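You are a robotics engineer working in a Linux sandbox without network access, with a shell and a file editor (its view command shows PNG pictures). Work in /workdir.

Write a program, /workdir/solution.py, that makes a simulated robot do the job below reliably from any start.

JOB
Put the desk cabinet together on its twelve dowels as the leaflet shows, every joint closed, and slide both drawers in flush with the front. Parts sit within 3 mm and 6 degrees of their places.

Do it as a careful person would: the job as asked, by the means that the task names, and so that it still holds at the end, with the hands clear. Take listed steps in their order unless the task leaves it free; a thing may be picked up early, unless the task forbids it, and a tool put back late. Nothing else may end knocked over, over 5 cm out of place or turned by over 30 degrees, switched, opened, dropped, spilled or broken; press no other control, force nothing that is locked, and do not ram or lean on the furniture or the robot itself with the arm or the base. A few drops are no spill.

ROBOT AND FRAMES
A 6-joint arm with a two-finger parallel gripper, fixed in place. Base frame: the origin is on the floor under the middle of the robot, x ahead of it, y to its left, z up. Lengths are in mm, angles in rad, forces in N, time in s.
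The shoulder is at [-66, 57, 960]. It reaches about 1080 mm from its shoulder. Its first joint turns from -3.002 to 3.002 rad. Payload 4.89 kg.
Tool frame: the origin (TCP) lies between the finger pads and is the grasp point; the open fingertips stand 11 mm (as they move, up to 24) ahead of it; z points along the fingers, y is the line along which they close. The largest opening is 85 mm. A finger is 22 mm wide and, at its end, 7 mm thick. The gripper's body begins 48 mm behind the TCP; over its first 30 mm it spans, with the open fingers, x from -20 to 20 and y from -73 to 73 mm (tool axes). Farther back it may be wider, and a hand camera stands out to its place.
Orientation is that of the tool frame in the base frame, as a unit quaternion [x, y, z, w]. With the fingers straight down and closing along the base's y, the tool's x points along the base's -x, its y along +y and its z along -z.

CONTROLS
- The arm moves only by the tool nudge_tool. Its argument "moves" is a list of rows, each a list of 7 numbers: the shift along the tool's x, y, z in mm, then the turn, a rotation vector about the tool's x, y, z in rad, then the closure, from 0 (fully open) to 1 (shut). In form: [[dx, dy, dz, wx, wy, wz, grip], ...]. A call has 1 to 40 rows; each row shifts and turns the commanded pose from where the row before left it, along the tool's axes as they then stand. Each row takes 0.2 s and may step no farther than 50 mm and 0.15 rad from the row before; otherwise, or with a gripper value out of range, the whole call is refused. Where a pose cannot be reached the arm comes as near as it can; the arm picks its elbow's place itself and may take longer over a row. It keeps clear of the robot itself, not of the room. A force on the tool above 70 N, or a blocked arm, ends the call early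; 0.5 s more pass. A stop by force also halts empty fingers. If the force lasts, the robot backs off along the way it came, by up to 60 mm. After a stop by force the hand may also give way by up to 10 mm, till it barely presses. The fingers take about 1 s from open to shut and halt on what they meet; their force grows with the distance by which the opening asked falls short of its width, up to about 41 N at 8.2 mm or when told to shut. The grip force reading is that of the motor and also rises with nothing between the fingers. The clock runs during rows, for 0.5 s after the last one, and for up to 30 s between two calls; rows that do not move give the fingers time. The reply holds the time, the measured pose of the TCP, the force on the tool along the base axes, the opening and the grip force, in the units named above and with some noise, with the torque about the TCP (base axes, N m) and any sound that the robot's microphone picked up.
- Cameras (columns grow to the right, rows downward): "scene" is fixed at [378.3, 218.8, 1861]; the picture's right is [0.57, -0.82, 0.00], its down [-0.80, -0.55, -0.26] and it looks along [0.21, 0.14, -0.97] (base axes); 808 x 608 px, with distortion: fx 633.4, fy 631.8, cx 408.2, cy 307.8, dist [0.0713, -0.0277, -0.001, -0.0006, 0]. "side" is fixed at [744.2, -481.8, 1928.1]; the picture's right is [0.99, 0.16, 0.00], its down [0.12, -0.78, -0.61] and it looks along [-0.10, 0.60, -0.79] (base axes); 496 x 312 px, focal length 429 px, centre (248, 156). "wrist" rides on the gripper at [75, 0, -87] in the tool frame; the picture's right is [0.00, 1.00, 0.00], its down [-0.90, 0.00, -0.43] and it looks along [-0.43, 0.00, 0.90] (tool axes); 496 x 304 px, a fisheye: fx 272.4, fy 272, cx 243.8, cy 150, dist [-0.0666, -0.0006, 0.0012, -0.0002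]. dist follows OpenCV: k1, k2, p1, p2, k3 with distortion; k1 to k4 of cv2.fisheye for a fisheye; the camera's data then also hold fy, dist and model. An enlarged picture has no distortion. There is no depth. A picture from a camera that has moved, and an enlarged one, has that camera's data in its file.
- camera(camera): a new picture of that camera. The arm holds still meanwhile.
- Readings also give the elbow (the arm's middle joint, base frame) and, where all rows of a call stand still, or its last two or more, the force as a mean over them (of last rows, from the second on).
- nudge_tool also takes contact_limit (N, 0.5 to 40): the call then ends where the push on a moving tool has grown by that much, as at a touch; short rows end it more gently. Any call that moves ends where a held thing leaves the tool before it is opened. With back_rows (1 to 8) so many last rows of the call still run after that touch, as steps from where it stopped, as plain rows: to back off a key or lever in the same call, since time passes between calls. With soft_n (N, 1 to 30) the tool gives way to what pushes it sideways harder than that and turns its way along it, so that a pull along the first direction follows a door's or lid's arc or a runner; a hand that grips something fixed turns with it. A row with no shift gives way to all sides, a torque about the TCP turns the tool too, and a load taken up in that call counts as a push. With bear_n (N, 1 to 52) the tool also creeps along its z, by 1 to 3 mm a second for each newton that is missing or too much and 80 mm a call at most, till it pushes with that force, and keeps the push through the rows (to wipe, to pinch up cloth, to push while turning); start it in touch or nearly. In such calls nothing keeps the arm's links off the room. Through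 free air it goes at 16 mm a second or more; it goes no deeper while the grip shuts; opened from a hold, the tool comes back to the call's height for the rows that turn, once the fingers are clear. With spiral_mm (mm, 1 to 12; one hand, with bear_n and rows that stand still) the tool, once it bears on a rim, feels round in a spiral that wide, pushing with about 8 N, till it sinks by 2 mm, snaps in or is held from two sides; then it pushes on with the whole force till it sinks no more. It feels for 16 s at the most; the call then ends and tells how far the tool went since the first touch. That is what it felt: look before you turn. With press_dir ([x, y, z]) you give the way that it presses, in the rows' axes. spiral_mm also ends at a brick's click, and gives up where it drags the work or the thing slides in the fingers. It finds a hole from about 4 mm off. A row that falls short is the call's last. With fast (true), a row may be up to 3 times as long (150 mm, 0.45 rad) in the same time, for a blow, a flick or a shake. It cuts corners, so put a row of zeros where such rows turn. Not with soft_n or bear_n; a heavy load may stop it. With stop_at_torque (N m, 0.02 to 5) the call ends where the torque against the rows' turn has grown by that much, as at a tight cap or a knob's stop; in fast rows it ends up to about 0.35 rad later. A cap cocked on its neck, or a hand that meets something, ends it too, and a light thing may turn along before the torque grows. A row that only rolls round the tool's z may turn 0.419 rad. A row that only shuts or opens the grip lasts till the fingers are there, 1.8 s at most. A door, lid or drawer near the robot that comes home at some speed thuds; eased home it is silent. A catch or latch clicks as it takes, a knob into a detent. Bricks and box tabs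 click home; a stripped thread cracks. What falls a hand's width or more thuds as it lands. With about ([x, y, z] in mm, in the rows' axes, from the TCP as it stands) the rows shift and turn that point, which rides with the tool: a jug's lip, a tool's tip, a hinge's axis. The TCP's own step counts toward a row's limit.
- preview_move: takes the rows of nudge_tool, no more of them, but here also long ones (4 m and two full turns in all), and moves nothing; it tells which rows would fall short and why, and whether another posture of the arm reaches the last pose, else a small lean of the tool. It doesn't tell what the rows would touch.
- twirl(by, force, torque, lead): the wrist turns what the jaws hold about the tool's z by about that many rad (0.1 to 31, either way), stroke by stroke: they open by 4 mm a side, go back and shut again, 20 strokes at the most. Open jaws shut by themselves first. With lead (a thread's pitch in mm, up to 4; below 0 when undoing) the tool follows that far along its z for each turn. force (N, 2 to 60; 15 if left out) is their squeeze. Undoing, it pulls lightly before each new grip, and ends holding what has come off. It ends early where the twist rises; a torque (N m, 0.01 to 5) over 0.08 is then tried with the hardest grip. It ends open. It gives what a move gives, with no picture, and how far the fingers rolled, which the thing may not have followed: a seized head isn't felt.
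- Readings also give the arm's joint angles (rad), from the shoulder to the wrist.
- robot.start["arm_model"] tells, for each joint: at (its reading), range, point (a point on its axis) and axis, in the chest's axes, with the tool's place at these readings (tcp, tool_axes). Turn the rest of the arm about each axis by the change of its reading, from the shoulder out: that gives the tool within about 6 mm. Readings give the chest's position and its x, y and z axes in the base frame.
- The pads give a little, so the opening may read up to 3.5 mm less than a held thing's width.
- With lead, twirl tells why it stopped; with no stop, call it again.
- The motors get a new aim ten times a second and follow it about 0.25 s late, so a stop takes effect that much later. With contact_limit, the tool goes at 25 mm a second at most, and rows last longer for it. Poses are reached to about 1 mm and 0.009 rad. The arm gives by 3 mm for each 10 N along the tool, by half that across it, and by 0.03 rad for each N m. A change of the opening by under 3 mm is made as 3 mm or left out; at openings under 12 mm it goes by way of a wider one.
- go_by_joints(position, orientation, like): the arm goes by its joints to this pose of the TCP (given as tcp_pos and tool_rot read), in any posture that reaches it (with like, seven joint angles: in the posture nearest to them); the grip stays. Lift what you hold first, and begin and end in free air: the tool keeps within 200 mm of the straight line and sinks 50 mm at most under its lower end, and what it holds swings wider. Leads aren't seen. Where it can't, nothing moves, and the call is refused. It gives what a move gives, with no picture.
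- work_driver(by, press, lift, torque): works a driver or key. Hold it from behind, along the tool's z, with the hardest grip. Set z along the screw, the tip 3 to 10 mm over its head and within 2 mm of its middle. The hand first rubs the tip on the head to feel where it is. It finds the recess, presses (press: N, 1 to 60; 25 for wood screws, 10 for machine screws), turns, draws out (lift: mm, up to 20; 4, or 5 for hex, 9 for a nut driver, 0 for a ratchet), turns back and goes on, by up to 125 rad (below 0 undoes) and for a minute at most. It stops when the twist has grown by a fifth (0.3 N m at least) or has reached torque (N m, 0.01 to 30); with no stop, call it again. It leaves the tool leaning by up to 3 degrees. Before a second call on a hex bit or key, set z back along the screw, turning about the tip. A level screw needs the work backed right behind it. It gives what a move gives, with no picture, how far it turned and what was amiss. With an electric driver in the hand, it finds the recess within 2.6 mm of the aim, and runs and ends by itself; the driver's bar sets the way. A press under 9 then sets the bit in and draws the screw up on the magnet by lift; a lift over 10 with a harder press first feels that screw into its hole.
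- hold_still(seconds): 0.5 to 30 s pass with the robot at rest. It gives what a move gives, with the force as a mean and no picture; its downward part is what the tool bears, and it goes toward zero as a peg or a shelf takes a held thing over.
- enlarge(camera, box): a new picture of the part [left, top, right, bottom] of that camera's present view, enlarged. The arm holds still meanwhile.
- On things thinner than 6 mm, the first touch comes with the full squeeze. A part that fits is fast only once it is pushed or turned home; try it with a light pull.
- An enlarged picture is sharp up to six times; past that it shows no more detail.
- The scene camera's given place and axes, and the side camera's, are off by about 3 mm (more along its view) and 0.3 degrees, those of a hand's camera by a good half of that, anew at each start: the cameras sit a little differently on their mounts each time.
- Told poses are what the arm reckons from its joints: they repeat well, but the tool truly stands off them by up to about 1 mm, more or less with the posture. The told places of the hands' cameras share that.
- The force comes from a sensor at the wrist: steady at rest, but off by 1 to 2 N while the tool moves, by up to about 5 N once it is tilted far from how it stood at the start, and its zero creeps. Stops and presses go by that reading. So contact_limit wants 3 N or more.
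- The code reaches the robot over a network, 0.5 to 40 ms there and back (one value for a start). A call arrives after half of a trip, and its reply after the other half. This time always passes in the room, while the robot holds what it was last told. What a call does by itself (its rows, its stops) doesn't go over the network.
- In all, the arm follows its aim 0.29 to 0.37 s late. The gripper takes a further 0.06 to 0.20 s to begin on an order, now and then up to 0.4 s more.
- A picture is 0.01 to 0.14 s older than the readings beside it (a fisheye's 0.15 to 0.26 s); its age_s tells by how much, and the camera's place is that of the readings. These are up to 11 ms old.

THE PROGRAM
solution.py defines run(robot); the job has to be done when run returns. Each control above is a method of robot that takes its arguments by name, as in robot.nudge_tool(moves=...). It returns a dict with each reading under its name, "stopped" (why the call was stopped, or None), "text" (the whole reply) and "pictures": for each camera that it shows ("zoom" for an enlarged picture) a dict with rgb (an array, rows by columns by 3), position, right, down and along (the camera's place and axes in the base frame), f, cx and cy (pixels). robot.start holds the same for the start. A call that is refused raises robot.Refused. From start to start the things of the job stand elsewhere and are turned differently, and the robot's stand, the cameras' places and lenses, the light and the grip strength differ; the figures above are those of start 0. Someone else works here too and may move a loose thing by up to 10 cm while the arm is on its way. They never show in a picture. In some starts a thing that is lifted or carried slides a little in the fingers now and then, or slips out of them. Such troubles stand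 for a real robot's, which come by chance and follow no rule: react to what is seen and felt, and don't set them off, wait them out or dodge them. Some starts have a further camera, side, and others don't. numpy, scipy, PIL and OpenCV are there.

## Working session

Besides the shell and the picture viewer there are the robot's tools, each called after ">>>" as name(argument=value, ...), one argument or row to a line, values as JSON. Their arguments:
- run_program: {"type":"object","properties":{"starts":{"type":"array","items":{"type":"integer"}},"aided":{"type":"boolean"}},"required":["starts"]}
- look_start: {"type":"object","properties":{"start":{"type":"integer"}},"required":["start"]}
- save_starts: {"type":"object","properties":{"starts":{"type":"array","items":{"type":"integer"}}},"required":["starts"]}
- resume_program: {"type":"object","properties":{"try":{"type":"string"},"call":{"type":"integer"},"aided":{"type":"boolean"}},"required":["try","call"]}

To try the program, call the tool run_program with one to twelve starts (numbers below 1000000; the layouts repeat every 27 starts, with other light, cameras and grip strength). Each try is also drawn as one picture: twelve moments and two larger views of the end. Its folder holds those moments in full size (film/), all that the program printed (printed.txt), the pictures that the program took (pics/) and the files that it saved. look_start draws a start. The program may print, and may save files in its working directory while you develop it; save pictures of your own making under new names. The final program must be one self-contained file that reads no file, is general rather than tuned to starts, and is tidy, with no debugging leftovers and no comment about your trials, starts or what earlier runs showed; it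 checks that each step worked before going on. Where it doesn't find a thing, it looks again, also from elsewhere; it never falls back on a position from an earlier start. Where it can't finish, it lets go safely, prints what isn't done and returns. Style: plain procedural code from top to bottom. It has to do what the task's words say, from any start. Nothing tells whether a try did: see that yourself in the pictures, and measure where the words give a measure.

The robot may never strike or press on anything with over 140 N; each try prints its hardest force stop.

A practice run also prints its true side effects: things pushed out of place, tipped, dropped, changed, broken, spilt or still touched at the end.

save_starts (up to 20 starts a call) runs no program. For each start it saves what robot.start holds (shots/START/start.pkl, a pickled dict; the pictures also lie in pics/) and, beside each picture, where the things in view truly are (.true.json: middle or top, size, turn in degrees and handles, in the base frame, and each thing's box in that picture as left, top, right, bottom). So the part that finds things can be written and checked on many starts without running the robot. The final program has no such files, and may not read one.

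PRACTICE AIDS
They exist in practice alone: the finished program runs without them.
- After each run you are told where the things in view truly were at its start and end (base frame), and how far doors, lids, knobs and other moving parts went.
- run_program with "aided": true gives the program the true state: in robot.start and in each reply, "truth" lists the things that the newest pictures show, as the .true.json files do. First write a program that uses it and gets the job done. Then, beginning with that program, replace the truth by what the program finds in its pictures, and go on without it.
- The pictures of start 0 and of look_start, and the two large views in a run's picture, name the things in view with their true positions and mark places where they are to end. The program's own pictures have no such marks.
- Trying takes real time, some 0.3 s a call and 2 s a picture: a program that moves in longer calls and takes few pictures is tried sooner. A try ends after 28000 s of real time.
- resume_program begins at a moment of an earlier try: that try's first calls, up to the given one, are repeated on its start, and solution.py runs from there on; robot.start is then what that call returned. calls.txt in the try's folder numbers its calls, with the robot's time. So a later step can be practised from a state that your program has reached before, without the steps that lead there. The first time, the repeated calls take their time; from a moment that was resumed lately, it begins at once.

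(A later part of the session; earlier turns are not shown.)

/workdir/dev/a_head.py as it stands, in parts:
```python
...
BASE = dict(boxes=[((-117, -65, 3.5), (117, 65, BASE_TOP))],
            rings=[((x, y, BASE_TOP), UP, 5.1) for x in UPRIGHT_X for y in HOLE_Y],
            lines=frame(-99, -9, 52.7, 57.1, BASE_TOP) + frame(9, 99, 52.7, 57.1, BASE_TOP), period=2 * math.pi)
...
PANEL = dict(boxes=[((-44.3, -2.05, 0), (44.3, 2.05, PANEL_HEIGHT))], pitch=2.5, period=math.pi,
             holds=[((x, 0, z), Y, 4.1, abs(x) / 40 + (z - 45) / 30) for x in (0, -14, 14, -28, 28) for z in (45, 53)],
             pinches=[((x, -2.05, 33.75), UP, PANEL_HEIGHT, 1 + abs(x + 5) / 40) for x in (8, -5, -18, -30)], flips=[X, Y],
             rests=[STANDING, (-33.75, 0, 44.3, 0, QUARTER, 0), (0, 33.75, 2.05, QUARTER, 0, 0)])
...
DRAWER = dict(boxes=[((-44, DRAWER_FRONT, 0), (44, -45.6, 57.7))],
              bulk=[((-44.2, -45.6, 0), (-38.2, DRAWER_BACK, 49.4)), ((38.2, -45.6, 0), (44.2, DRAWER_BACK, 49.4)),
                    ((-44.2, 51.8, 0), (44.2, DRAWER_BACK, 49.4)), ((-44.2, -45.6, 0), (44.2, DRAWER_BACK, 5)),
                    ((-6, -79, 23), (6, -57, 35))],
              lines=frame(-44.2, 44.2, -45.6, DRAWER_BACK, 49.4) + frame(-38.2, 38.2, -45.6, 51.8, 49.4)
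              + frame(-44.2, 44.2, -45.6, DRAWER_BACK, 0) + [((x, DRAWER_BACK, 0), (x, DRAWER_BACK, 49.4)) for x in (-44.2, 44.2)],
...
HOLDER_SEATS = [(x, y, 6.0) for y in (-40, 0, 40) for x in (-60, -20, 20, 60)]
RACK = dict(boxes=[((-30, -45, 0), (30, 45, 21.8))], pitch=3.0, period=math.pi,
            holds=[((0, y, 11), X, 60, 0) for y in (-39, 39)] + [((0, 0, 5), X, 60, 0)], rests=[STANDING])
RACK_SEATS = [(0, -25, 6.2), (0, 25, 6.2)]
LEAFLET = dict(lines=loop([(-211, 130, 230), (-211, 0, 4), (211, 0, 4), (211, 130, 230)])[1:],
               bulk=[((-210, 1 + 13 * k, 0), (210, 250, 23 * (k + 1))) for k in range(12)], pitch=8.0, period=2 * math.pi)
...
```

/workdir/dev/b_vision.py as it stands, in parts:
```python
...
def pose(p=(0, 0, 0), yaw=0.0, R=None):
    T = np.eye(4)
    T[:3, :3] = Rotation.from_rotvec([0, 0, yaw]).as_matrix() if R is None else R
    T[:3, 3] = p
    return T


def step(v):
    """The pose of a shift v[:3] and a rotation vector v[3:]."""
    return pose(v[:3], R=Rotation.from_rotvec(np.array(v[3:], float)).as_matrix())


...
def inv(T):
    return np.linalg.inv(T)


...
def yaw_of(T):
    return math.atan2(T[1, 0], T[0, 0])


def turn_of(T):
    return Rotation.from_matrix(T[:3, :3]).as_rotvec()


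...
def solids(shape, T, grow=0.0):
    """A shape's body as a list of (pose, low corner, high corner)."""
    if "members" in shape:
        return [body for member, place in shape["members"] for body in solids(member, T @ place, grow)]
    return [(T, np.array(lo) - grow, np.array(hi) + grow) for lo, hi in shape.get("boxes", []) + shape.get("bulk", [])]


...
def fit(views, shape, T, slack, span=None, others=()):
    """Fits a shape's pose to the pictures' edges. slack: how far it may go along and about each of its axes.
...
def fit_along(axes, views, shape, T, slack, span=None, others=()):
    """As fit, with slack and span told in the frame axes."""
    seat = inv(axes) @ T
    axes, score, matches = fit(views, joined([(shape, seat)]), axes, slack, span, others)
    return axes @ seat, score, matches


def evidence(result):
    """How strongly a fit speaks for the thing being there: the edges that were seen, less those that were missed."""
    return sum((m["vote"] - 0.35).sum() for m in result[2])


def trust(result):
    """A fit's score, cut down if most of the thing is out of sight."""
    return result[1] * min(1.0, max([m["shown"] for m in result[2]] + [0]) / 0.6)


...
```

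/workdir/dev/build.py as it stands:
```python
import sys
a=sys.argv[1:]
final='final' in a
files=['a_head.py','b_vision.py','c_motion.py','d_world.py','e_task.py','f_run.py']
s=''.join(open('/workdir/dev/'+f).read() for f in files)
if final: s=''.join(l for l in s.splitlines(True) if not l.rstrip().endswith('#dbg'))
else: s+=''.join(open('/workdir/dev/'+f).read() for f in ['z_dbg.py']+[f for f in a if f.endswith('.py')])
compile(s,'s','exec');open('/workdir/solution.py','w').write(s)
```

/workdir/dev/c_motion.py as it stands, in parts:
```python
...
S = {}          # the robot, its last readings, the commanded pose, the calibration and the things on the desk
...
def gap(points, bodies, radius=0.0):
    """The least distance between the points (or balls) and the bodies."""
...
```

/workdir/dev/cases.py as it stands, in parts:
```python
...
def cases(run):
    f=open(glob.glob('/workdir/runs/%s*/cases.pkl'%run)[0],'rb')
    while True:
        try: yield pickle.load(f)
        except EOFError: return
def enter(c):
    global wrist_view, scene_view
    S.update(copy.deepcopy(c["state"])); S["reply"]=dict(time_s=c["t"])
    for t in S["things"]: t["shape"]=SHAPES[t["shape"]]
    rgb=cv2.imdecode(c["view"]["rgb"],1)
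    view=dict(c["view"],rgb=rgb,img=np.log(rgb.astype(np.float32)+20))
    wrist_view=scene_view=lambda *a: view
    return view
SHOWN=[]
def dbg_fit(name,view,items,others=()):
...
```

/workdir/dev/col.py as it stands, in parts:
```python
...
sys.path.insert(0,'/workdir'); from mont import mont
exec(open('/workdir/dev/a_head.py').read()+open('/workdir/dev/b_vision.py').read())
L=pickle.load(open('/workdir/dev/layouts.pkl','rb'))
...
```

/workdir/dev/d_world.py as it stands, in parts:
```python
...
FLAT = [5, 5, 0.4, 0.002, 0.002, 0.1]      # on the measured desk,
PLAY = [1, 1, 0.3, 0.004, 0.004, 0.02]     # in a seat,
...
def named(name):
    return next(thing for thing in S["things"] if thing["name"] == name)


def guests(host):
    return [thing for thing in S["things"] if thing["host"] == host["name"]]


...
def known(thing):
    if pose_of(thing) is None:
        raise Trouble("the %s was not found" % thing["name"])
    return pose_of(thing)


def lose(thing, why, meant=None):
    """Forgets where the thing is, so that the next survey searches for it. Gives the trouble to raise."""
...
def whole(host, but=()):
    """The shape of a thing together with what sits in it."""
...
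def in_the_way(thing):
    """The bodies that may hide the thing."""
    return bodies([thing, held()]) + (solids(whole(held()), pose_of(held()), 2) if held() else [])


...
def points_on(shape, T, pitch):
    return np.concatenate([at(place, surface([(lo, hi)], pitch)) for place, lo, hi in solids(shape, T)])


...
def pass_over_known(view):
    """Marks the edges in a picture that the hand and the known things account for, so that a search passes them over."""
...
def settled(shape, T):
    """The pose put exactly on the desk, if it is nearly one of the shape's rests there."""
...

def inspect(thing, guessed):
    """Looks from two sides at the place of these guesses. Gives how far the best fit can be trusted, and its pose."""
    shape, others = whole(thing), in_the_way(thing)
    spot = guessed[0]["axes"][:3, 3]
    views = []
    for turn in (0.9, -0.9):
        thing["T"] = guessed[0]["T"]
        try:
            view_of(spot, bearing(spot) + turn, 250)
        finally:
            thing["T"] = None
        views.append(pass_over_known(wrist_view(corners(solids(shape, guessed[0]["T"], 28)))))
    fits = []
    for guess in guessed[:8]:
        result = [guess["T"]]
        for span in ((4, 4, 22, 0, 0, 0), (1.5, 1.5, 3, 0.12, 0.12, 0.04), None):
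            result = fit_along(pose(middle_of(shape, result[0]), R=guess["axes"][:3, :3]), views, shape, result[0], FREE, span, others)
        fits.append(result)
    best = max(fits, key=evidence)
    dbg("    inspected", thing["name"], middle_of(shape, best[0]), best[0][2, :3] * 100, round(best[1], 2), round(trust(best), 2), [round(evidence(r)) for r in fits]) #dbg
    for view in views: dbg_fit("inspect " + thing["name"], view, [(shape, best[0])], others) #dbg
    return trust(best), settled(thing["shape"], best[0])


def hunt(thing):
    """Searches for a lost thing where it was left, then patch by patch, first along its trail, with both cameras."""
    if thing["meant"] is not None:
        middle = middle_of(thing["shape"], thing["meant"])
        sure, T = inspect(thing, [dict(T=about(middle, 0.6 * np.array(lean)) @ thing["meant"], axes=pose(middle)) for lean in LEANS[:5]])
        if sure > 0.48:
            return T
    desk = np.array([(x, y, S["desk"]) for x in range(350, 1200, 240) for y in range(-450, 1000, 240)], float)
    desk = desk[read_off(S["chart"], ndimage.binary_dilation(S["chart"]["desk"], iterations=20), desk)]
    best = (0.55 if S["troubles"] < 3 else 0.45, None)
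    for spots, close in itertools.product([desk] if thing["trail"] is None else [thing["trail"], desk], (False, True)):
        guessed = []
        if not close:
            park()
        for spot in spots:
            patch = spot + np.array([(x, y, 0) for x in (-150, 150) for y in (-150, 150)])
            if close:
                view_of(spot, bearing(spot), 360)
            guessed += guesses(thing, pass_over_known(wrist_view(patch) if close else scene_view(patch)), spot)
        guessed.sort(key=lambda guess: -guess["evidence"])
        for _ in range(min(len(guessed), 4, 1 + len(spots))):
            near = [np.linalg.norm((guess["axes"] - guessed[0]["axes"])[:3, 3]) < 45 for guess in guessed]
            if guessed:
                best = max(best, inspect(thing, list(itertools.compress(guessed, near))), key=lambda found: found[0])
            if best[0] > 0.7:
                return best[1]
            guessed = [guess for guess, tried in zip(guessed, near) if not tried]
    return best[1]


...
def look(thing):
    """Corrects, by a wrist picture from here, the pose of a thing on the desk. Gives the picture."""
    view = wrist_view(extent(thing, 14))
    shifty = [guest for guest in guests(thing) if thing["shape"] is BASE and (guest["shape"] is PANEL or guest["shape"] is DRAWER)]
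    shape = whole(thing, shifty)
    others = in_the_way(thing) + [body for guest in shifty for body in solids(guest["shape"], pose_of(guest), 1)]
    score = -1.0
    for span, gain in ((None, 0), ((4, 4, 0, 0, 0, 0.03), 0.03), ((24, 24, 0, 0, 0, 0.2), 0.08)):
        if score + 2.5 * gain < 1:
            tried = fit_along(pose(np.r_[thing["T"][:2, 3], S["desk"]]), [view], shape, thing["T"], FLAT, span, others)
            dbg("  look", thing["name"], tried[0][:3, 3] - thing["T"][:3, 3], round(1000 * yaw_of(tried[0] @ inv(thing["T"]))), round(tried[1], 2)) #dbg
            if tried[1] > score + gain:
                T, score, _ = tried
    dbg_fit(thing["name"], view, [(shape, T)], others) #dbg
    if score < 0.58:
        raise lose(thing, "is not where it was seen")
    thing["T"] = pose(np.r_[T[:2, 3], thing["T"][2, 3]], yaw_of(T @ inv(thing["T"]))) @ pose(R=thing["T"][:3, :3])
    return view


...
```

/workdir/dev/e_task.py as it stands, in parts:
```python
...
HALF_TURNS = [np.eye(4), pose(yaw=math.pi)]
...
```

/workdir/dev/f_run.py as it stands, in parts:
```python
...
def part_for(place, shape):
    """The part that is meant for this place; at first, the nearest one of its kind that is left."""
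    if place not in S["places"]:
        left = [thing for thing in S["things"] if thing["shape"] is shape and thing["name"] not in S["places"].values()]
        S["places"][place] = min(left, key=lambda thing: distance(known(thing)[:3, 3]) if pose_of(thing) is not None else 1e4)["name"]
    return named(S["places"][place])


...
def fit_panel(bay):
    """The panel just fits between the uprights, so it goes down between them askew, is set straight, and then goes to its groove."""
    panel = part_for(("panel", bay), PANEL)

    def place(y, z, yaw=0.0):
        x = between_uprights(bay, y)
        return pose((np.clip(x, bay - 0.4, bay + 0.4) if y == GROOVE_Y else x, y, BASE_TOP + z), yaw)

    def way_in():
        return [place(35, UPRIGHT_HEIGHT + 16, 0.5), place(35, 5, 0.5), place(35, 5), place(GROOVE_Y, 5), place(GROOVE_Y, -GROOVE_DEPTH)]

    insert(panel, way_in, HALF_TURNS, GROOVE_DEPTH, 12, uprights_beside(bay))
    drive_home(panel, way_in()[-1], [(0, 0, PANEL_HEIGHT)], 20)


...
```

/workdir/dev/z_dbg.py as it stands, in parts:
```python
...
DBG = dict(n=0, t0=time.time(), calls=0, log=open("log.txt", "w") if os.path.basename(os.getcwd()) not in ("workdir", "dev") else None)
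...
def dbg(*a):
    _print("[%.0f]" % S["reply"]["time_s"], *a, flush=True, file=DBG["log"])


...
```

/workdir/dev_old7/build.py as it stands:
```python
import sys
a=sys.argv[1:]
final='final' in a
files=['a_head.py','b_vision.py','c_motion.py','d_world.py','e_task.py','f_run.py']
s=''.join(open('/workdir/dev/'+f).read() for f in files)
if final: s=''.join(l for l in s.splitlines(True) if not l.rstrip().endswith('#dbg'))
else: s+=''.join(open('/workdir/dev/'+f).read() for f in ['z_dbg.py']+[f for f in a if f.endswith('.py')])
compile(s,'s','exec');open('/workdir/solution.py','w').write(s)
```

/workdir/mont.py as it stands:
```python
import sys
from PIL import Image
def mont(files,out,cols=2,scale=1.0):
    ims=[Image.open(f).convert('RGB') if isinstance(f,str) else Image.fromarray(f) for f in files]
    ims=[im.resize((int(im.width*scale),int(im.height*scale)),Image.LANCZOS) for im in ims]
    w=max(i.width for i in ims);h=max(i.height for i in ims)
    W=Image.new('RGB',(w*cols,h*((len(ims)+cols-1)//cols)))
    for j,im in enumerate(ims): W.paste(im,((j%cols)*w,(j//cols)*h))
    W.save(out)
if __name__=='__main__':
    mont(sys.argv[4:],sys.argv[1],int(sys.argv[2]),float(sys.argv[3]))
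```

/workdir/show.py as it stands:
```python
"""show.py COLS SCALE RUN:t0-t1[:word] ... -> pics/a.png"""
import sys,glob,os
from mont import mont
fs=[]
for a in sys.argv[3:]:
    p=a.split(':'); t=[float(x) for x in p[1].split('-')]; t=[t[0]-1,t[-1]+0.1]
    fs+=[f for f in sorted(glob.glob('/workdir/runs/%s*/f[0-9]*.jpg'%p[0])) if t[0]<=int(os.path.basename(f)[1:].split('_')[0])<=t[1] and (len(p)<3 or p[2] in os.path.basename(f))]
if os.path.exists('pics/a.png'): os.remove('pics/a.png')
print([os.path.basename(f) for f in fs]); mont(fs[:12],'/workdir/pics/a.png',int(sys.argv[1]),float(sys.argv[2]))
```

```bash
cd /workdir; python3 - <<'E'
import re
def sub(f,a,b,n=1):
    s=open(f).read(); assert s.count(a)>=1,(f,a); assert n!=1 or s.count(a)==1,(f,a,s.count(a)); open(f,'w').write(s.replace(a,b))
sub('dev/a_head.py','''RACK = dict(boxes=[((-30, -45, 0), (30, 45, 21.8))], pitch=3.0, period=math.pi,
''','''RACK = dict(boxes=[((-30, -45, 0), (30, 45, 21.8))], lines=[((-30, y, 21.8), (30, y, 21.8)) for y in (-27.6, -22.4, 22.4, 27.6)],
            pitch=3.0, period=math.pi,
''')
sub('dev/d_world.py','''def inspect(thing, guessed):
''','''def fit_rack(rack, T, views):
    """Fits the rack by itself from near T, and then its panels, which can slide along their slots and lean in them.

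    Gives the fit of the whole. If that is good, the panels keep their new seats."""
    others, seats = in_the_way(rack), [panel["seat"] for panel in guests(rack)]

    def hiding(but=None):
        return others + [body for panel in guests(rack) if panel is not but for body in solids(PANEL, T @ panel["seat"], 1)]

    T = fit(views, RACK, settled(RACK, T), FLAT, (16, 16, 0, 0, 0, 0.1), hiding())[0]
    for panel in guests(rack):
        slot = T @ pose(RACK_SEATS[int(panel["seat"][1, 3] > 0)])
        seen = fit_along(slot, views, PANEL, T @ panel["seat"], [5, 0.5, 0.3, 0.05, 0.004, 0.004], (28, 0, 0, 0.1, 0, 0), hiding(panel) + solids(RACK, T))
        dbg("    in rack", panel["name"], (inv(T) @ seen[0] @ inv(panel["seat"]))[:3, 3], 1000 * turn_of(inv(T) @ seen[0] @ inv(panel["seat"])), round(seen[1], 2)) #dbg
        if seen[1] > 0.5:
            panel["seat"] = inv(T) @ seen[0]
    result = fit(views, whole(rack), T, FLAT, None, others)
    if result[1] < 0.62:
        for panel, seat in zip(guests(rack), seats):
            panel["seat"] = seat
    return result


def inspect(thing, guessed):
''')
sub('dev/d_world.py','''    best = max(fits, key=evidence)
    dbg("    inspected"''','''    best = max(fits, key=evidence)
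    if thing["shape"] is RACK and guests(thing) and trust(best) < 0.75:
        best = max(best, fit_rack(thing, pose(np.r_[best[0][:2, 3], S["desk"]], yaw_of(best[0])), views), key=trust)
        shape = whole(thing) #dbg
    dbg("    inspected"''')
sub('dev/d_world.py','''    T = fit(views, RACK, settled(RACK, T), FLAT''','''    T = fit(views, RACK, T, FLAT''')
sub('dev/d_world.py','''            if best[0] > 0.7:
''','''            if best[0] > (0.6 if close else 0.7):
''')
sub('dev/d_world.py','''    shifty = [guest for guest in guests(thing) if thing["shape"] is BASE and (guest["shape"] is PANEL or guest["shape"] is DRAWER)]
''','''    shifty = [guest for guest in guests(thing) if "tips" in thing["shape"] or thing["shape"] is BASE and guest["shape"] in (PANEL, DRAWER)]
''')
sub('dev/d_world.py','''    dbg_fit(thing["name"], view, [(shape, T)], others) #dbg
    if score < 0.58:
''','''    if thing["shape"] is RACK and guests(thing) and score < 0.72:
        T, score = max((T, score), fit_rack(thing, thing["T"], [view])[:2], key=lambda found: found[1])
        shape = whole(thing) #dbg
        dbg("  rack and panels", T[:3, 3] - thing["T"][:3, 3], round(score, 2)) #dbg
    dbg_fit(thing["name"], view, [(shape, T)], others) #dbg
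    if score < (0.5 if shifty and "tips" in thing["shape"] else 0.58):
''')
E
python3 dev/build.py
cat > dev/x5.py <<'E'
exec(open('/workdir/dev/cases.py').read())
DBG["log"]=None
for run in sys.argv[1:]:
  prev=None
  for c in cases(run):
    if c['caller']=='look' and c['name']=='rack':
        view=enter(c)
        try: look(named('rack'))
        except Trouble as t: dbg(t)
    if c['caller']=='inspect' and c['name']=='rack':
        view=enter(c)
        if prev and c['t']-prev[0]<12 and prev[2]:
            views=[pass_over_known(v) for v in (prev[1],view)]
            known_at={624:(1035.6,-76.8),3618:(819.9,20.7),3902:(819.9,20.7)}
            k=[v for t,v in known_at.items() if abs(t-c['t'])<2 and run=='028']
            if k:
                rack=named('rack'); 
                best=max((fit(views,RACK,pose((*k[0],S['desk']),yaw),FLAT,(4,4,0,0,0,.15),in_the_way(rack)) for yaw in np.arange(0,math.pi,.3)),key=evidence)
                for f in HALF_TURNS:
                    r=fit_rack(rack,best[0]@f,views); dbg('RACK',r[0][:3,3],r[1],trust(r))
                    if r[1]>.6:
                        for v in views: dbg_fit('insp',v,[(whole(rack),r[0])],in_the_way(rack))
            prev=None
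        else: prev=(c['t'],view,True)
for i,im in enumerate(SHOWN): cv2.imwrite('/tmp/s%02d.png'%i,im[...,::-1])
mont(['/tmp/s%02d.png'%i for i in range(len(SHOWN))][:16],'/workdir/pics/a.png',4,0.5)
E
cd dev; python3 x5.py 028
```

```text
[524]   look rack [ 1.2  0.7 -0.3] 3 0.84
[524]   look rack [ 1.2  0.7 -0.3] 3 0.85
[582]   look rack [0.3 0.5 0.1] 1 0.82
[582]   look rack [0.3 0.5 0.1] 1 0.82
[624]     in rack back panel 1 [-14.5   1.4   2.8] [104.8   1.5  -4.7] 0.75
[624] RACK [1035.5  -76.8  740.8] 0.803425933894151 0.803425933894151
[624]     in rack back panel 1 [-1.1 -0.8 -2.2] [-83.1  -1.1   2.3] 0.17
[624] RACK [1035.5  -76.7  740.9] 0.391555410559765 0.391555410559765
[1939]   look rack [ 0.5  0.5 -0.2] 2 0.65
[1939]   look rack [ 0.5  0.5 -0.2] 2 0.65
[1939]   look rack [ 0.5  0.5 -0.2] 2 0.65
[1939]     in rack back panel 1 [-14.5   1.4   2.4] [100.6   0.3  -1.3] 0.96
[1939]   rack and panels [ 0.5  0.6 -0.2] 0.89
[3467]   look rack [ 0.4  1.1 -0.1] -9 0.82
[3467]   look rack [ 0.4  1.1 -0.1] -9 0.82
[3495]   look rack [-1.5 -0.2  0.5] -3 0.33
[3495]   look rack [-1.4 -1.1 -1. ] 5 0.36
[3495]   look rack [-1.4 -0.8 -0.6] 9 0.34
[3495]     in rack back panel 1 [-14.6   1.2   2.7] [107.1   3.2  -3.2] 0.78
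[3495]     in rack back panel 2 [-20.2   0.9   1.7] [-75.8  -1.8  -8.7] 0.4
[3495]   rack and panels [-1.4 -1.2 -1.2] 0.59
[3618]     in rack back panel 1 [-14.6   1.6   3. ] [105.    2.2  -4.3] 0.7
[3618]     in rack back panel 2 [-0.8 -0.8  2.7] [-97.8   0.6  -4.6] 0.85
[3618] RACK [819.1  19.9 740.1] 0.7793227907331822 0.7793227907331822
[3618]     in rack back panel 1 [22.1 -1.8 -3.4] [-128.    -1.8    1.2] 0.32
[3618]     in rack back panel 2 [26.  -0.8 -0.9] [20.2 -3.5  1.7] 0.39
[3618] RACK [819.3  20.  739.8] 0.3433750238597718 0.3433750238597718
[3902]     in rack back panel 1 [-14.5   1.6   2.9] [104.4   1.8  -2.5] 0.71
[3902]     in rack back panel 2 [-0.6 -1.   2.5] [-100.2   -0.1   -3.7] 0.84
[3902] RACK [819.   20.  740.4] 0.7817396466482138 0.7817396466482138
[3902]     in rack back panel 1 [21.3 -1.2 -3.3] [-124.    -3.4   -0.6] 0.33
[3902]     in rack back panel 2 [25.7 -0.3 -0.8] [20.9 -3.7  4.7] 0.4
[3902] RACK [819.1  20.1 740.2] 0.33008135614501405 0.33008135614501405
```

View /workdir/pics/a.png

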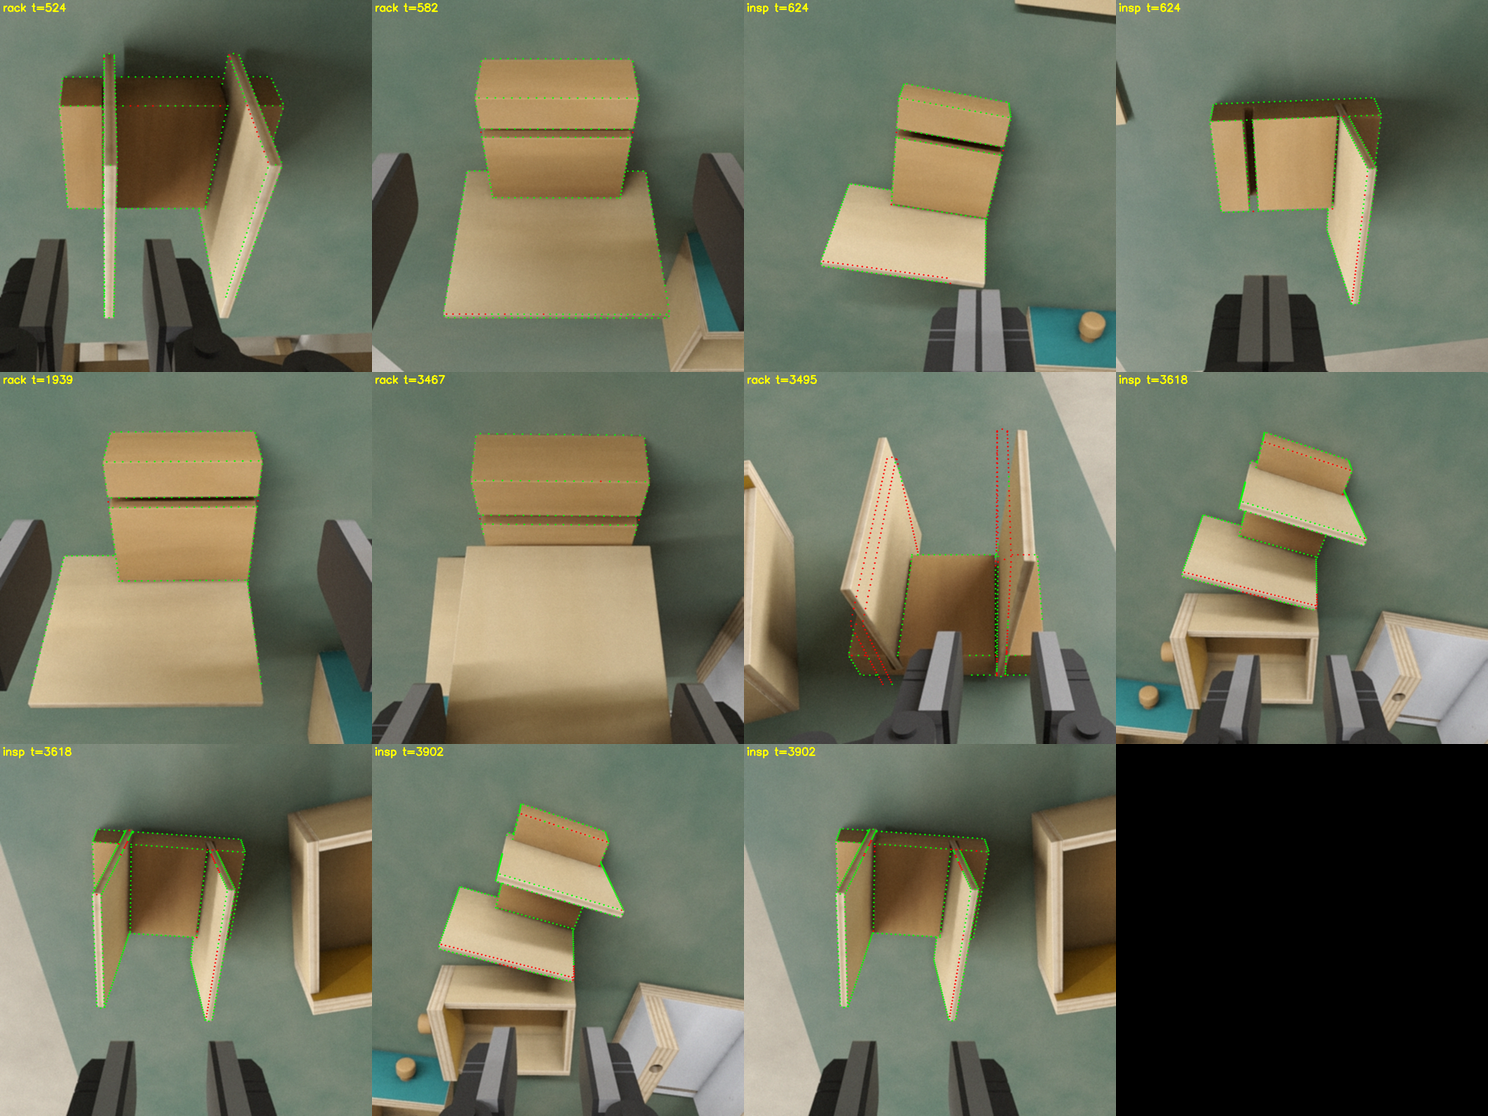

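```bash
cd /workdir; python3 - <<'E'
def sub(f,a,b,n=1):
    s=open(f).read(); assert s.count(a)>=1,(f,a); assert n!=1 or s.count(a)==1,(f,a,s.count(a)); open(f,'w').write(s.replace(a,b))
s=open('dev/d_world.py').read()
i=s.index('def fit_rack'); j=s.index('def inspect')
s=s[:i]+'''def fit_rack(rack, T, views):
    """Fits the rack by itself from near T, and then its panels, which can slide along their slots and lean in them.

    Gives the fit of the whole. If that is good, the panels keep their new seats."""
    others, seats = in_the_way(rack), [panel["seat"] for panel in guests(rack)]

    def hiding(but=None):
        return others + [body for panel in guests(rack) if panel is not but for body in solids(PANEL, T @ panel["seat"], 1)]

    for span in ((16, 16, 0, 0, 0, 0.1), None):
        T = fit(views, RACK, T, PLAY, span, hiding())[0]
        for panel in guests(rack):
            slot = T @ pose(RACK_SEATS[int(panel["seat"][1, 3] > 0)])
            lean = math.asin(np.clip(panel["seat"][2, 1] * np.sign(panel["seat"][1, 1]), -1, 1))
            starts = [slot @ step([0, 0, 0, turn - lean, 0, 0]) @ inv(slot) @ T @ panel["seat"] for turn in (0, -RACK_PLAY, RACK_PLAY)]
            seen = max((fit_along(slot, views, PANEL, start, [5, 0.5, 0.3, 0.02, 0.004, 0.004], (28, 0, 0, 0.02, 0, 0), hiding(panel) + solids(RACK, T))
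                        for start in starts), key=evidence)
            dbg("    in rack", panel["name"], (inv(T) @ seen[0] @ inv(panel["seat"]))[:3, 3], 1000 * turn_of(inv(T) @ seen[0] @ inv(panel["seat"])), round(seen[1], 2)) #dbg
            if seen[1] > 0.5:
                panel["seat"] = inv(T) @ seen[0]
    result = fit(views, whole(rack), T, FLAT, None, others)
    if result[1] < 0.6:
        for panel, seat in zip(guests(rack), seats):
            panel["seat"] = seat
    return result


'''+s[j:]
open('dev/d_world.py','w').write(s)
sub('dev/a_head.py','''RACK_SEATS = [(0, -25, 6.2), (0, 25, 6.2)]
''','''RACK_SEATS, RACK_PLAY = [(0, -25, 6.2), (0, 25, 6.2)], 0.1
''')
E
python3 dev/build.py; cd dev; python3 x5.py 028 026 | cut -c1-150
```

```text
[524]   look rack [ 1.2  0.7 -0.3] 3 0.84
[524]   look rack [ 1.2  0.7 -0.3] 3 0.85
[582]   look rack [0.3 0.5 0.1] 1 0.82
[582]   look rack [0.3 0.5 0.1] 1 0.82
[624]     in rack back panel 1 [-14.5   1.4   2.7] [105.3   1.8  -4.7] 0.75
[624]     in rack back panel 1 [-0.   0.1 -0.1] [ 4.1 -0.3 -1.2] 0.74
[624] RACK [1035.5  -76.7  740.9] 0.8042405362943139 0.8042405362943139
[624]     in rack back panel 1 [-0.7 -1.3 -3.8] [-147.3   -1.4   -0.4] 0.22
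[624]     in rack back panel 1 [-1.1 -1.8 -4.2] [-157.7   -1.4    0.8] 0.21
[624] RACK [1035.6  -76.6  741. ] 0.3938319107880701 0.3938319107880701
[1939]   look rack [ 0.5  0.5 -0.2] 2 0.65
[1939]   look rack [ 0.5  0.5 -0.2] 2 0.65
[1939]   look rack [ 0.5  0.5 -0.2] 2 0.65
[1939]     in rack back panel 1 [-14.5   1.5   2.4] [104.9   0.5  -1.5] 0.96
[1939]     in rack back panel 1 [-0.   0.2  0.1] [ 2.6  0.9 -0.2] 0.97
[1939]   rack and panels [ 0.6  0.6 -0.2] 0.89
[3467]   look rack [ 0.4  1.1 -0.1] -9 0.82
[3467]   look rack [ 0.4  1.1 -0.1] -9 0.82
[3495]   look rack [-1.5 -0.2  0.5] -3 0.33
[3495]   look rack [-1.4 -1.1 -1. ] 5 0.36
[3495]   look rack [-1.4 -0.8 -0.6] 9 0.34
[3495]     in rack back panel 1 [-14.5   1.3   2.7] [107.8   3.6  -3.6] 0.78
[3495]     in rack back panel 2 [-2.  -1.2  2.1] [-95.8   1.   -4. ] 0.75
[3495]     in rack back panel 1 [-0.2  0.1 -0. ] [-2.   4.1  3.3] 0.77
[3495]     in rack back panel 2 [ 0.6  0.  -0.1] [-5.6 -1.6  4.7] 0.76
[3495]   rack and panels [-1.3 -1.2 -1.3] 0.78
[3618]     in rack back panel 1 [-14.6   1.6   3. ] [102.7   3.1  -4.1] 0.7
[3618]     in rack back panel 2 [-0.8 -0.8  2.7] [-100.3    1.5   -4.3] 0.85
[3618]     in rack back panel 1 [0.  0.1 0.2] [-4.1  2.6  1.4] 0.7
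[3618]     in rack back panel 2 [0.1 0.  0.2] [-5.1  1.2  1.4] 0.85
[3618] RACK [819.2  19.9 740. ] 0.7829534868337406 0.7829534868337406
[3618]     in rack back panel 1 [ 4.8 -2.1 -3.7] [-126.1   -4.7   -2.7] 0.43
[3618]     in rack back panel 2 [25.8 -0.7 -1. ] [27.4 -4.2  2.3] 0.39
[3618]     in rack back panel 1 [ 4.8 -2.4 -3.7] [-133.4   -5.7   -2.1] 0.43
[3618]     in rack back panel 2 [25.8 -0.5 -1. ] [26.2 -5.   2.5] 0.38
[3618] RACK [819.2  20.  739.8] 0.35033532793972294 0.35033532793972294
[3902]     in rack back panel 1 [-14.5   1.6   3. ] [101.    2.8  -2.1] 0.71
[3902]     in rack back panel 2 [-0.6 -1.1  2.5] [-104.     0.7   -3.4] 0.84
[3902]     in rack back panel 1 [0.  0.1 0.1] [-4.8  2.   0.9] 0.71
[3902]     in rack back panel 2 [ 0.1 -0.   0.1] [-6.   0.6  0.9] 0.84
[3902] RACK [819.   20.  740.3] 0.7833000518956322 0.7833000518956322
[3902]     in rack back panel 1 [ 4.7 -1.5 -3.6] [-121.1   -6.    -3.2] 0.43
[3902]     in rack back panel 2 [25.6 -0.1 -1. ] [29.7 -5.1  4.2] 0.4
[3902]     in rack back panel 1 [ 4.7 -1.4 -3.6] [-122.2   -7.3   -2.1] 0.43
[3902]     in rack back panel 2 [25.6 -0.1 -1. ] [28.7 -6.1  4.3] 0.4
[3902] RACK [819.   20.  740.2] 0.34050862462613574 0.34050862462613574
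[524]   look rack [ 1.1  0.5 -0.2] 3 0.85
[524]   look rack [ 1.1  0.5 -0.2] 3 0.85
[596]   look rack [-0.1  1.3 -0.3] 1 0.93
[683]   look rack [-0.4 -0.1 -0.3] 0 0.92
[683]   look rack [-0.4 -0.1 -0.2] 0 0.92
[706]   look rack [ 0.6 -0.8 -0. ] -2 0.82
[706]   look rack [ 0.6 -0.8 -0.1] -2 0.82
[834]   look rack [ 0.  -0.2  0. ] 3 0.91
[834]   look rack [ 0.  -0.2  0. ] 3 0.91
[863]   look rack [ 0.1  0.5 -0.2] 2 0.51
[863]   look rack [ 0.1  0.5 -0.2] 2 0.51
[863]   look rack [ 0.1  0.5 -0.2] 2 0.51
[863]     in rack back panel 1 [27.5  0.7  2.2] [91.9 -1.  -0.1] 0.18
[863]     in rack back panel 1 [27.4  0.4  2.2] [90.8 -2.1 -0.5] 0.18
[863]   rack and panels [ 0.3  0.7 -0.2] 0.51
[863] the rack is not where it was seen
[1181]   look rack [ 0.7 -0.7 -0.2] 2 0.64
[1181]   look rack [ 0.7 -0.7 -0.2] 2 0.64
[1181]   look rack [ 0.7 -0.8 -0.2] 2 0.64
[1181]     in rack back panel 1 [12.1 -0.1 -0.1] [-2.7  0.4  0.7] 0.38
[1181]     in rack back panel 1 [12.1 -0.1 -0.1] [-2.6  0.5  0.7] 0.38
[1181]   rack and panels [ 0.7 -0.7 -0.2] 0.64
[1236]   look rack [ 0.2  1.3 -0.1] 1 0.85
[1236]   look rack [ 0.2  1.3 -0.1] 1 0.86
```

```bash
cd /workdir; grep -n -E '!!!!|=== step|inspected|look rack|move |pick ' runs/026*/log.txt | head -70 | cut -c1-170; python3 show.py 3 0.6 026:834-834:rack 026:863-863:rack 026:1181-1181:rack 026:880-900:inspect
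```

```text
1:[515] === step 12 back panel (-54.0,) real 2 cpu 0
2:[515] pick back panel 2 lean 20 room 7.4 [22.2  0.  67.4]  
3:[524]   look rack [ 1.1  0.5 -0.2] 3 0.84
4:[524]   look rack [ 1.1  0.5 -0.2] 3 0.84
22:[585] === step 13 back panel (54.0,) real 105 cpu 1
23:[585] pick back panel 1 lean 40 room 2.8 [29.3  0.  71.3]  
24:[596]   look rack [-0.1  1.2 -0.4] 0 0.93
43:[658] !!!! back panel: the back panel 1 did not go in
62:[672] move back panel 1 from [ 54.1 502.9 940.1] to [1040.9  -79.8  746.3] [0. 0. 1.] rack
65:[683]   look rack [-0.4 -0.1 -0.3] 0 0.94
70:[695] pick back panel 1 lean 20 room 6.5 [22.2  0.  67.4]  
71:[706]   look rack [ 0.6 -0.9 -0.2] -2 0.82
72:[706]   look rack [ 0.6 -0.9 -0.2] -2 0.82
112:[811] !!!! back panel: the back panel 1 did not go in
124:[824] move back panel 1 from [ 43.9 491.8 947.3] to [1079.   -48.1  746.3] [0. 0. 1.] rack
129:[834]   look rack [ 0.1 -0.2 -0.1] 1 0.94
143:[856] move rack from [1060.1  -64.6  740.1] to [820.   20.  740.1] [0. 0. 1.] None
144:[856] pick rack lean 20 room 8.0 [ 0.  45.4 28.6]  
145:[863]   look rack [ 0.1  0.5 -0.1] 2 0.42
146:[863]   look rack [ 0.1  0.5 -0.1] 2 0.42
147:[863]   look rack [ 0.1  0.5 -0.1] 2 0.42
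148:[863] !!!! back panel: the rack is not where it was seen
158:[892]     inspected rack [1059.3  -64.3  779.3] [  0.3  -1.7 100. ] 0.48 0.48 [-33, -33, 58, 58, 70, 70, -42, -42]
162:[912]     inspected rack [1060.   -63.8  779.8] [ -0.4  -2.1 100. ] 0.53 0.53 [-46, -46, 72, 72, 72, 72, 93, 93]
163:[926]     inspected rack [1100.1 -110.   776.5] [ 8.5  0.6 99.6] 0.44 0.44 [46, 46, 45, 45]
193:[1001]     inspected rack [1059.3  -64.4  779.4] [  0.1  -1.8 100. ] 0.48 0.48 [-36, -36, -40, -40, 69, 69, 48, 48]
194:[1013]     inspected rack [887.6 177.7 782.3] [  1.3   0.2 100. ] 0.36 0.36 [-33, -32, -52, -68, -54, -60, -39, 2]
195:[1024]     inspected rack [886.1 171.8 833.8] [  1.8  -0.6 100. ] 0.24 0.24 [-48, -62, -98, -56, -65, -94, -100, -52]
196:[1037]     inspected rack [1096.7  131.   756.8] [ 7.  -3.5 99.7] 0.27 0.17 [-23, -23, -49, -49, -47, -47, -16, -16]
214:[1144]     inspected rack [1060.2  -63.8  779.1] [ -0.2  -1.6 100. ] 0.51 0.51 [73, 73, 86, 86, 2, 2, 28, 28]
215:[1155]     inspected rack [857.  151.7 782.8] [  0.3   1.  100. ] 0.34 0.34 [-15, -5, -33, -18, -73]
216:[1166]     inspected rack [1144.4 -282.7  798.1] [ -3.9 -44.4  89.5] 0.24 0.24 [-65, -65, -43, -43, -67, -67]
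217:[1179]     inspected rack [1100.5 -109.9  773.3] [ 6.2 -1.2 99.8] 0.41 0.41 [29, 29]
218:[1179] pick back panel 1 lean 20 room 6.8 [-22.2   0.   67.4]  
219:[1181]   look rack [ 0.7 -0.7 -0.2] 3 0.64
220:[1181]   look rack [ 0.7 -0.7 -0.2] 3 0.64
221:[1181]   look rack [ 0.7 -0.7 -0.2] 3 0.64
223:[1181] !!!! back panel: the back panel 1 is not in the rack
234:[1210]     inspected back panel 1 [1097.7  -71.4  785.6] [20.5 -0.4 97.9] 0.34 0.34 [-42, -28, -24, -36, -4, -27, -35, -26]
235:[1223]     inspected back panel 1 [1118.7  -93.3  777.8] [ 8.2 -0.1 99.7] 0.77 0.77 [37, -37, -37, 126]
244:[1230] move rack from [1060.2  -64.8  740.1] to [820.   20.  740.1] [0. 0. 1.] None
245:[1230] pick rack lean 20 room 8.0 [  0.  -45.4  28.6]  
246:[1236]   look rack [0.2 1.3 0. ] 1 0.88
247:[1236]   look rack [ 0.2  1.3 -0. ] 1 0.88
250:[1253] !!!! back panel: no way was found to take the back panel 1
267:[1270] !!!! back panel: no way was found to take the back panel 1
284:[1280] !!!! back panel: no way was found to take the back panel 1
293:[1290] !!!! Not done: back panel, upper dowel, upper dowel, upper dowel, upper dowel, upper dowel, upper dowel, top, drawer, drawer, put the rack back, check the draw
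294:[1290] !!!! TRUE beech dowel 6 ['22']
295:[1290] !!!! TRUE cabinet base (-0 0 10 y-1 t0)
296:[1290] !!!! TRUE cabinet top (-264 -1 22 y-4 t0)
297:[1290] !!!! TRUE cabinet upright (-109 1 51 y0 t0) (-0 0 51 y-1 t0) (109 -2 51 y-1 t1)
298:[1290] !!!! TRUE teal drawer (311 132 29 y1 t0)
299:[1290] !!!! TRUE thin back panel (-54 53 46 y-1 t4) (498 13 34 y0 t0)
300:[1290] !!!! TRUE yellow drawer (200 24 29 y11 t0)
['f0834_023_rack.jpg', 'f0862_025_rack.jpg', 'f1181_074_rack.jpg', 'f0892_027_inspect_rack.jpg', 'f0892_028_inspect_rack.jpg']
```

View /workdir/pics/a.png

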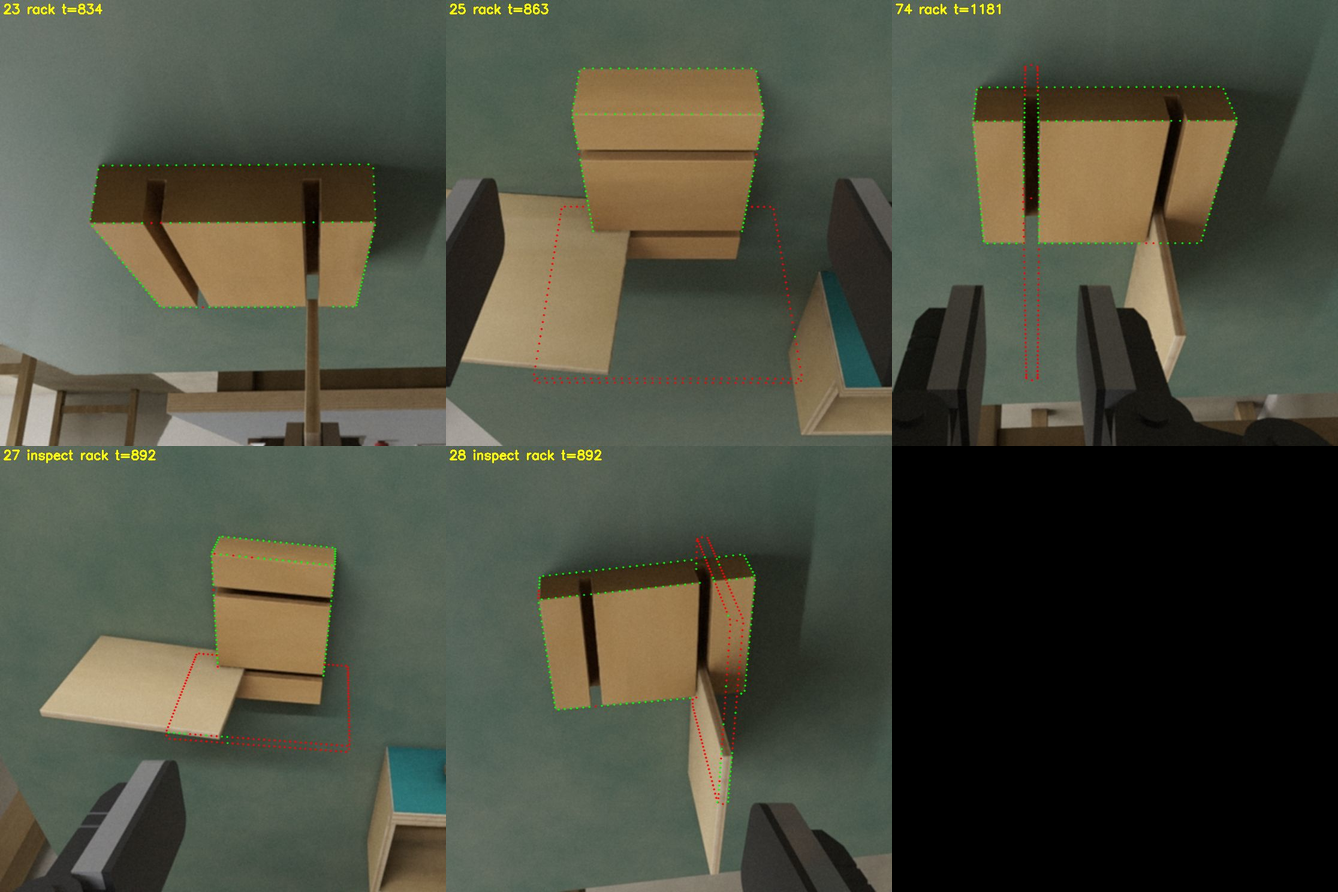

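```bash
cd /workdir; cat > dev/ed.py <<'E'
def sub(f,a,b,n=1):
    f='/workdir/dev/'+f
    s=open(f).read(); assert s.count(a)>=1,(f,a); assert n!=1 or s.count(a)==1,(f,a,s.count(a)); open(f,'w').write(s.replace(a,b))
E
python3 - <<'E'
exec(open('/workdir/dev/ed.py').read())
s=open('dev/d_world.py').read()
i=s.index('def fit_rack'); j=s.index('def inspect')
s=s[:i]+'''def fit_rack(rack, T, views):
    """Fits the rack by itself from near T, and then its panels, which can slide along their slots and lean in them.

    Gives the fit of the whole. If that is good, the panels keep their new seats."""
    others, panels = in_the_way(rack), guests(rack)
    seats = [panel["seat"] for panel in panels]

    def hiding(but=None):
        return others + [body for panel in panels if panel is not but for body in solids(PANEL, T @ panel["seat"], 1)]

    def fit_in_slot(panel):
        slot = T @ pose(RACK_SEATS[int(panel["seat"][1, 3] > 0)])
        lean = math.atan(panel["seat"][2, 1] / panel["seat"][1, 1])
        starts = [slot @ step([0, 0, 0, turn - lean, 0, 0]) @ inv(slot) @ T @ panel["seat"] for turn in (0, -RACK_PLAY, RACK_PLAY)]
        slack, span, front = [5, 0.5, 0.3, 0.02, 0.004, 0.004], (28, 0, 0, 0.02, 0, 0), hiding(panel) + solids(RACK, T)
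        seen, score, matches = max((fit_along(slot, views, PANEL, start, slack, span, front) for start in starts), key=evidence)
        dbg("    in rack", panel["name"], (inv(T) @ seen @ inv(panel["seat"]))[:3, 3], 1000 * turn_of(inv(T) @ seen @ inv(panel["seat"])), round(score, 2)) #dbg
        if score > 0.5:
            panel["seat"] = inv(T) @ seen
        return score > 0.45 or not matches

    for span in ((16, 16, 0, 0, 0, 0.1), None):
        alone = fit(views, RACK, T, PLAY, span, hiding())
        T = alone[0]
        missing = [panel for panel in panels if not fit_in_slot(panel)]
    dbg("    rack alone", round(trust(alone), 2), round(evidence(alone))) #dbg
    if len(missing) == 1 and trust(alone) > 0.72 and evidence(alone) > 35 * len(views):
        missing[0].update(host=None, T=T @ missing[0]["seat"])
        raise lose(missing[0], "is not in the rack")
    result = fit(views, whole(rack), T, FLAT, None, others)
    if result[1] < 0.6:
        for panel, seat in zip(panels, seats):
            panel["seat"] = seat
    return result


'''+s[j:]
open('dev/d_world.py','w').write(s)
sub('f_run.py','''    panel = part_for(("panel", bay), PANEL)

''','''    panel = part_for(("panel", bay), PANEL)
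    racked = guests(named("rack"))
    if racked and not panel["host"] and gap(points_on(PANEL, known(panel), 20), solids(BASE, known(named("base")), 70)) > 0:
        panel = racked[0]    # one that has fallen needs the rack to be stood up in, so it comes last
        S["places"]["panel", bay] = panel["name"]

''')
E
python3 dev/build.py; cd dev; sed -i 's/r=fit_rack(rack,best\[0\]@f,views); dbg/view=enter(c); rack=named("rack")\n                    try: r=fit_rack(rack,best[0]@f,views)\n                    except Trouble as t: dbg(t); continue\n                    dbg/' x5.py; python3 x5.py 028 026 | grep -v 'in rack' | cut -c1-150
```

```text
[524]   look rack [ 1.2  0.7 -0.3] 3 0.84
[524]   look rack [ 1.2  0.7 -0.3] 3 0.85
[582]   look rack [0.3 0.5 0.1] 1 0.82
[582]   look rack [0.3 0.5 0.1] 1 0.82
[624]     rack alone 0.84 168
[624] RACK [1035.5  -76.7  740.9] 0.8042371250419548 0.8042371250419548
[624]     rack alone 0.62 88
[624] RACK [1035.6  -76.5  741.2] 0.44117908794973826 0.44117908794973826
[1939]   look rack [ 0.5  0.5 -0.2] 2 0.65
[1939]   look rack [ 0.5  0.5 -0.2] 2 0.65
[1939]   look rack [ 0.5  0.5 -0.2] 2 0.65
[1939]     rack alone 0.87 83
[1939]   rack and panels [ 0.6  0.6 -0.2] 0.89
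[3467]   look rack [ 0.4  1.1 -0.1] -9 0.82
[3467]   look rack [ 0.4  1.1 -0.1] -9 0.82
[3495]   look rack [-1.5 -0.2  0.5] -3 0.33
[3495]   look rack [-1.4 -1.1 -1. ] 5 0.36
[3495]   look rack [-1.4 -0.8 -0.6] 9 0.34
[3495]     rack alone 0.65 50
[3495]   rack and panels [-1.3 -1.2 -1.3] 0.78
[3618]     rack alone 0.79 100
[3618] RACK [819.2  19.9 740. ] 0.7829545399198501 0.7829545399198501
[3618]     rack alone 0.7 91
[3618] RACK [819.1  19.9 739.9] 0.39218480918737936 0.39218480918737936
[3902]     rack alone 0.8 102
[3902] RACK [819.   20.  740.3] 0.7833064788549344 0.7833064788549344
[3902]     rack alone 0.71 93
[3902] RACK [819.   19.8 740.1] 0.4010926572087896 0.4010926572087896
[524]   look rack [ 1.1  0.5 -0.2] 3 0.85
[524]   look rack [ 1.1  0.5 -0.2] 3 0.85
[596]   look rack [-0.1  1.3 -0.3] 1 0.93
[683]   look rack [-0.4 -0.1 -0.3] 0 0.92
[683]   look rack [-0.4 -0.1 -0.2] 0 0.92
[706]   look rack [ 0.6 -0.8 -0. ] -2 0.82
[706]   look rack [ 0.6 -0.8 -0.1] -2 0.82
[834]   look rack [ 0.  -0.2  0. ] 3 0.91
[834]   look rack [ 0.  -0.2  0. ] 3 0.91
[863]   look rack [ 0.1  0.5 -0.2] 2 0.51
[863]   look rack [ 0.1  0.5 -0.2] 2 0.51
[863]   look rack [ 0.1  0.5 -0.2] 2 0.51
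[863]     rack alone 0.87 72
[863] the back panel 1 is not in the rack
[1181]   look rack [ 0.7 -0.7 -0.2] 2 0.64
[1181]   look rack [ 0.7 -0.7 -0.2] 2 0.64
[1181]   look rack [ 0.7 -0.8 -0.2] 2 0.64
[1181]     rack alone 0.84 85
[1181] the back panel 1 is not in the rack
[1236]   look rack [ 0.2  1.3 -0.1] 1 0.85
[1236]   look rack [ 0.2  1.3 -0.1] 1 0.86
```

```bash
cd /workdir; cat dev/res.py; python3 dev/res.py 23 12 13; cat dev/drop_cfg.py; python3 dev/build.py t_drop.py
```

```text
import sys,glob,re
run=glob.glob('/workdir/runs/%03d_*'%int(sys.argv[1]))
run=[r for r in run if len(sys.argv)<4 or r.endswith('start'+sys.argv[3])][0]
f=sorted(glob.glob(run+'/state%02d_*.pkl'%int(sys.argv[2])))[-1]
t=float(re.search(r'_([\d.]+)\.pkl',f).group(1))
calls=[l.split() for l in open(run+'/calls.txt') if l[0].isdigit()]
c=[c for c in calls if abs(float(c[1])-t)<0.051][-1]
open('/workdir/dev/resume.txt','w').write(f)
print(run.split('/')[-1],'call',c)
023_start13 call ['289', '515.1', 's', 'nudge_tool']
DROP.update(odds=dict(PANEL=1.0), into_drawer=True, last=13)
```

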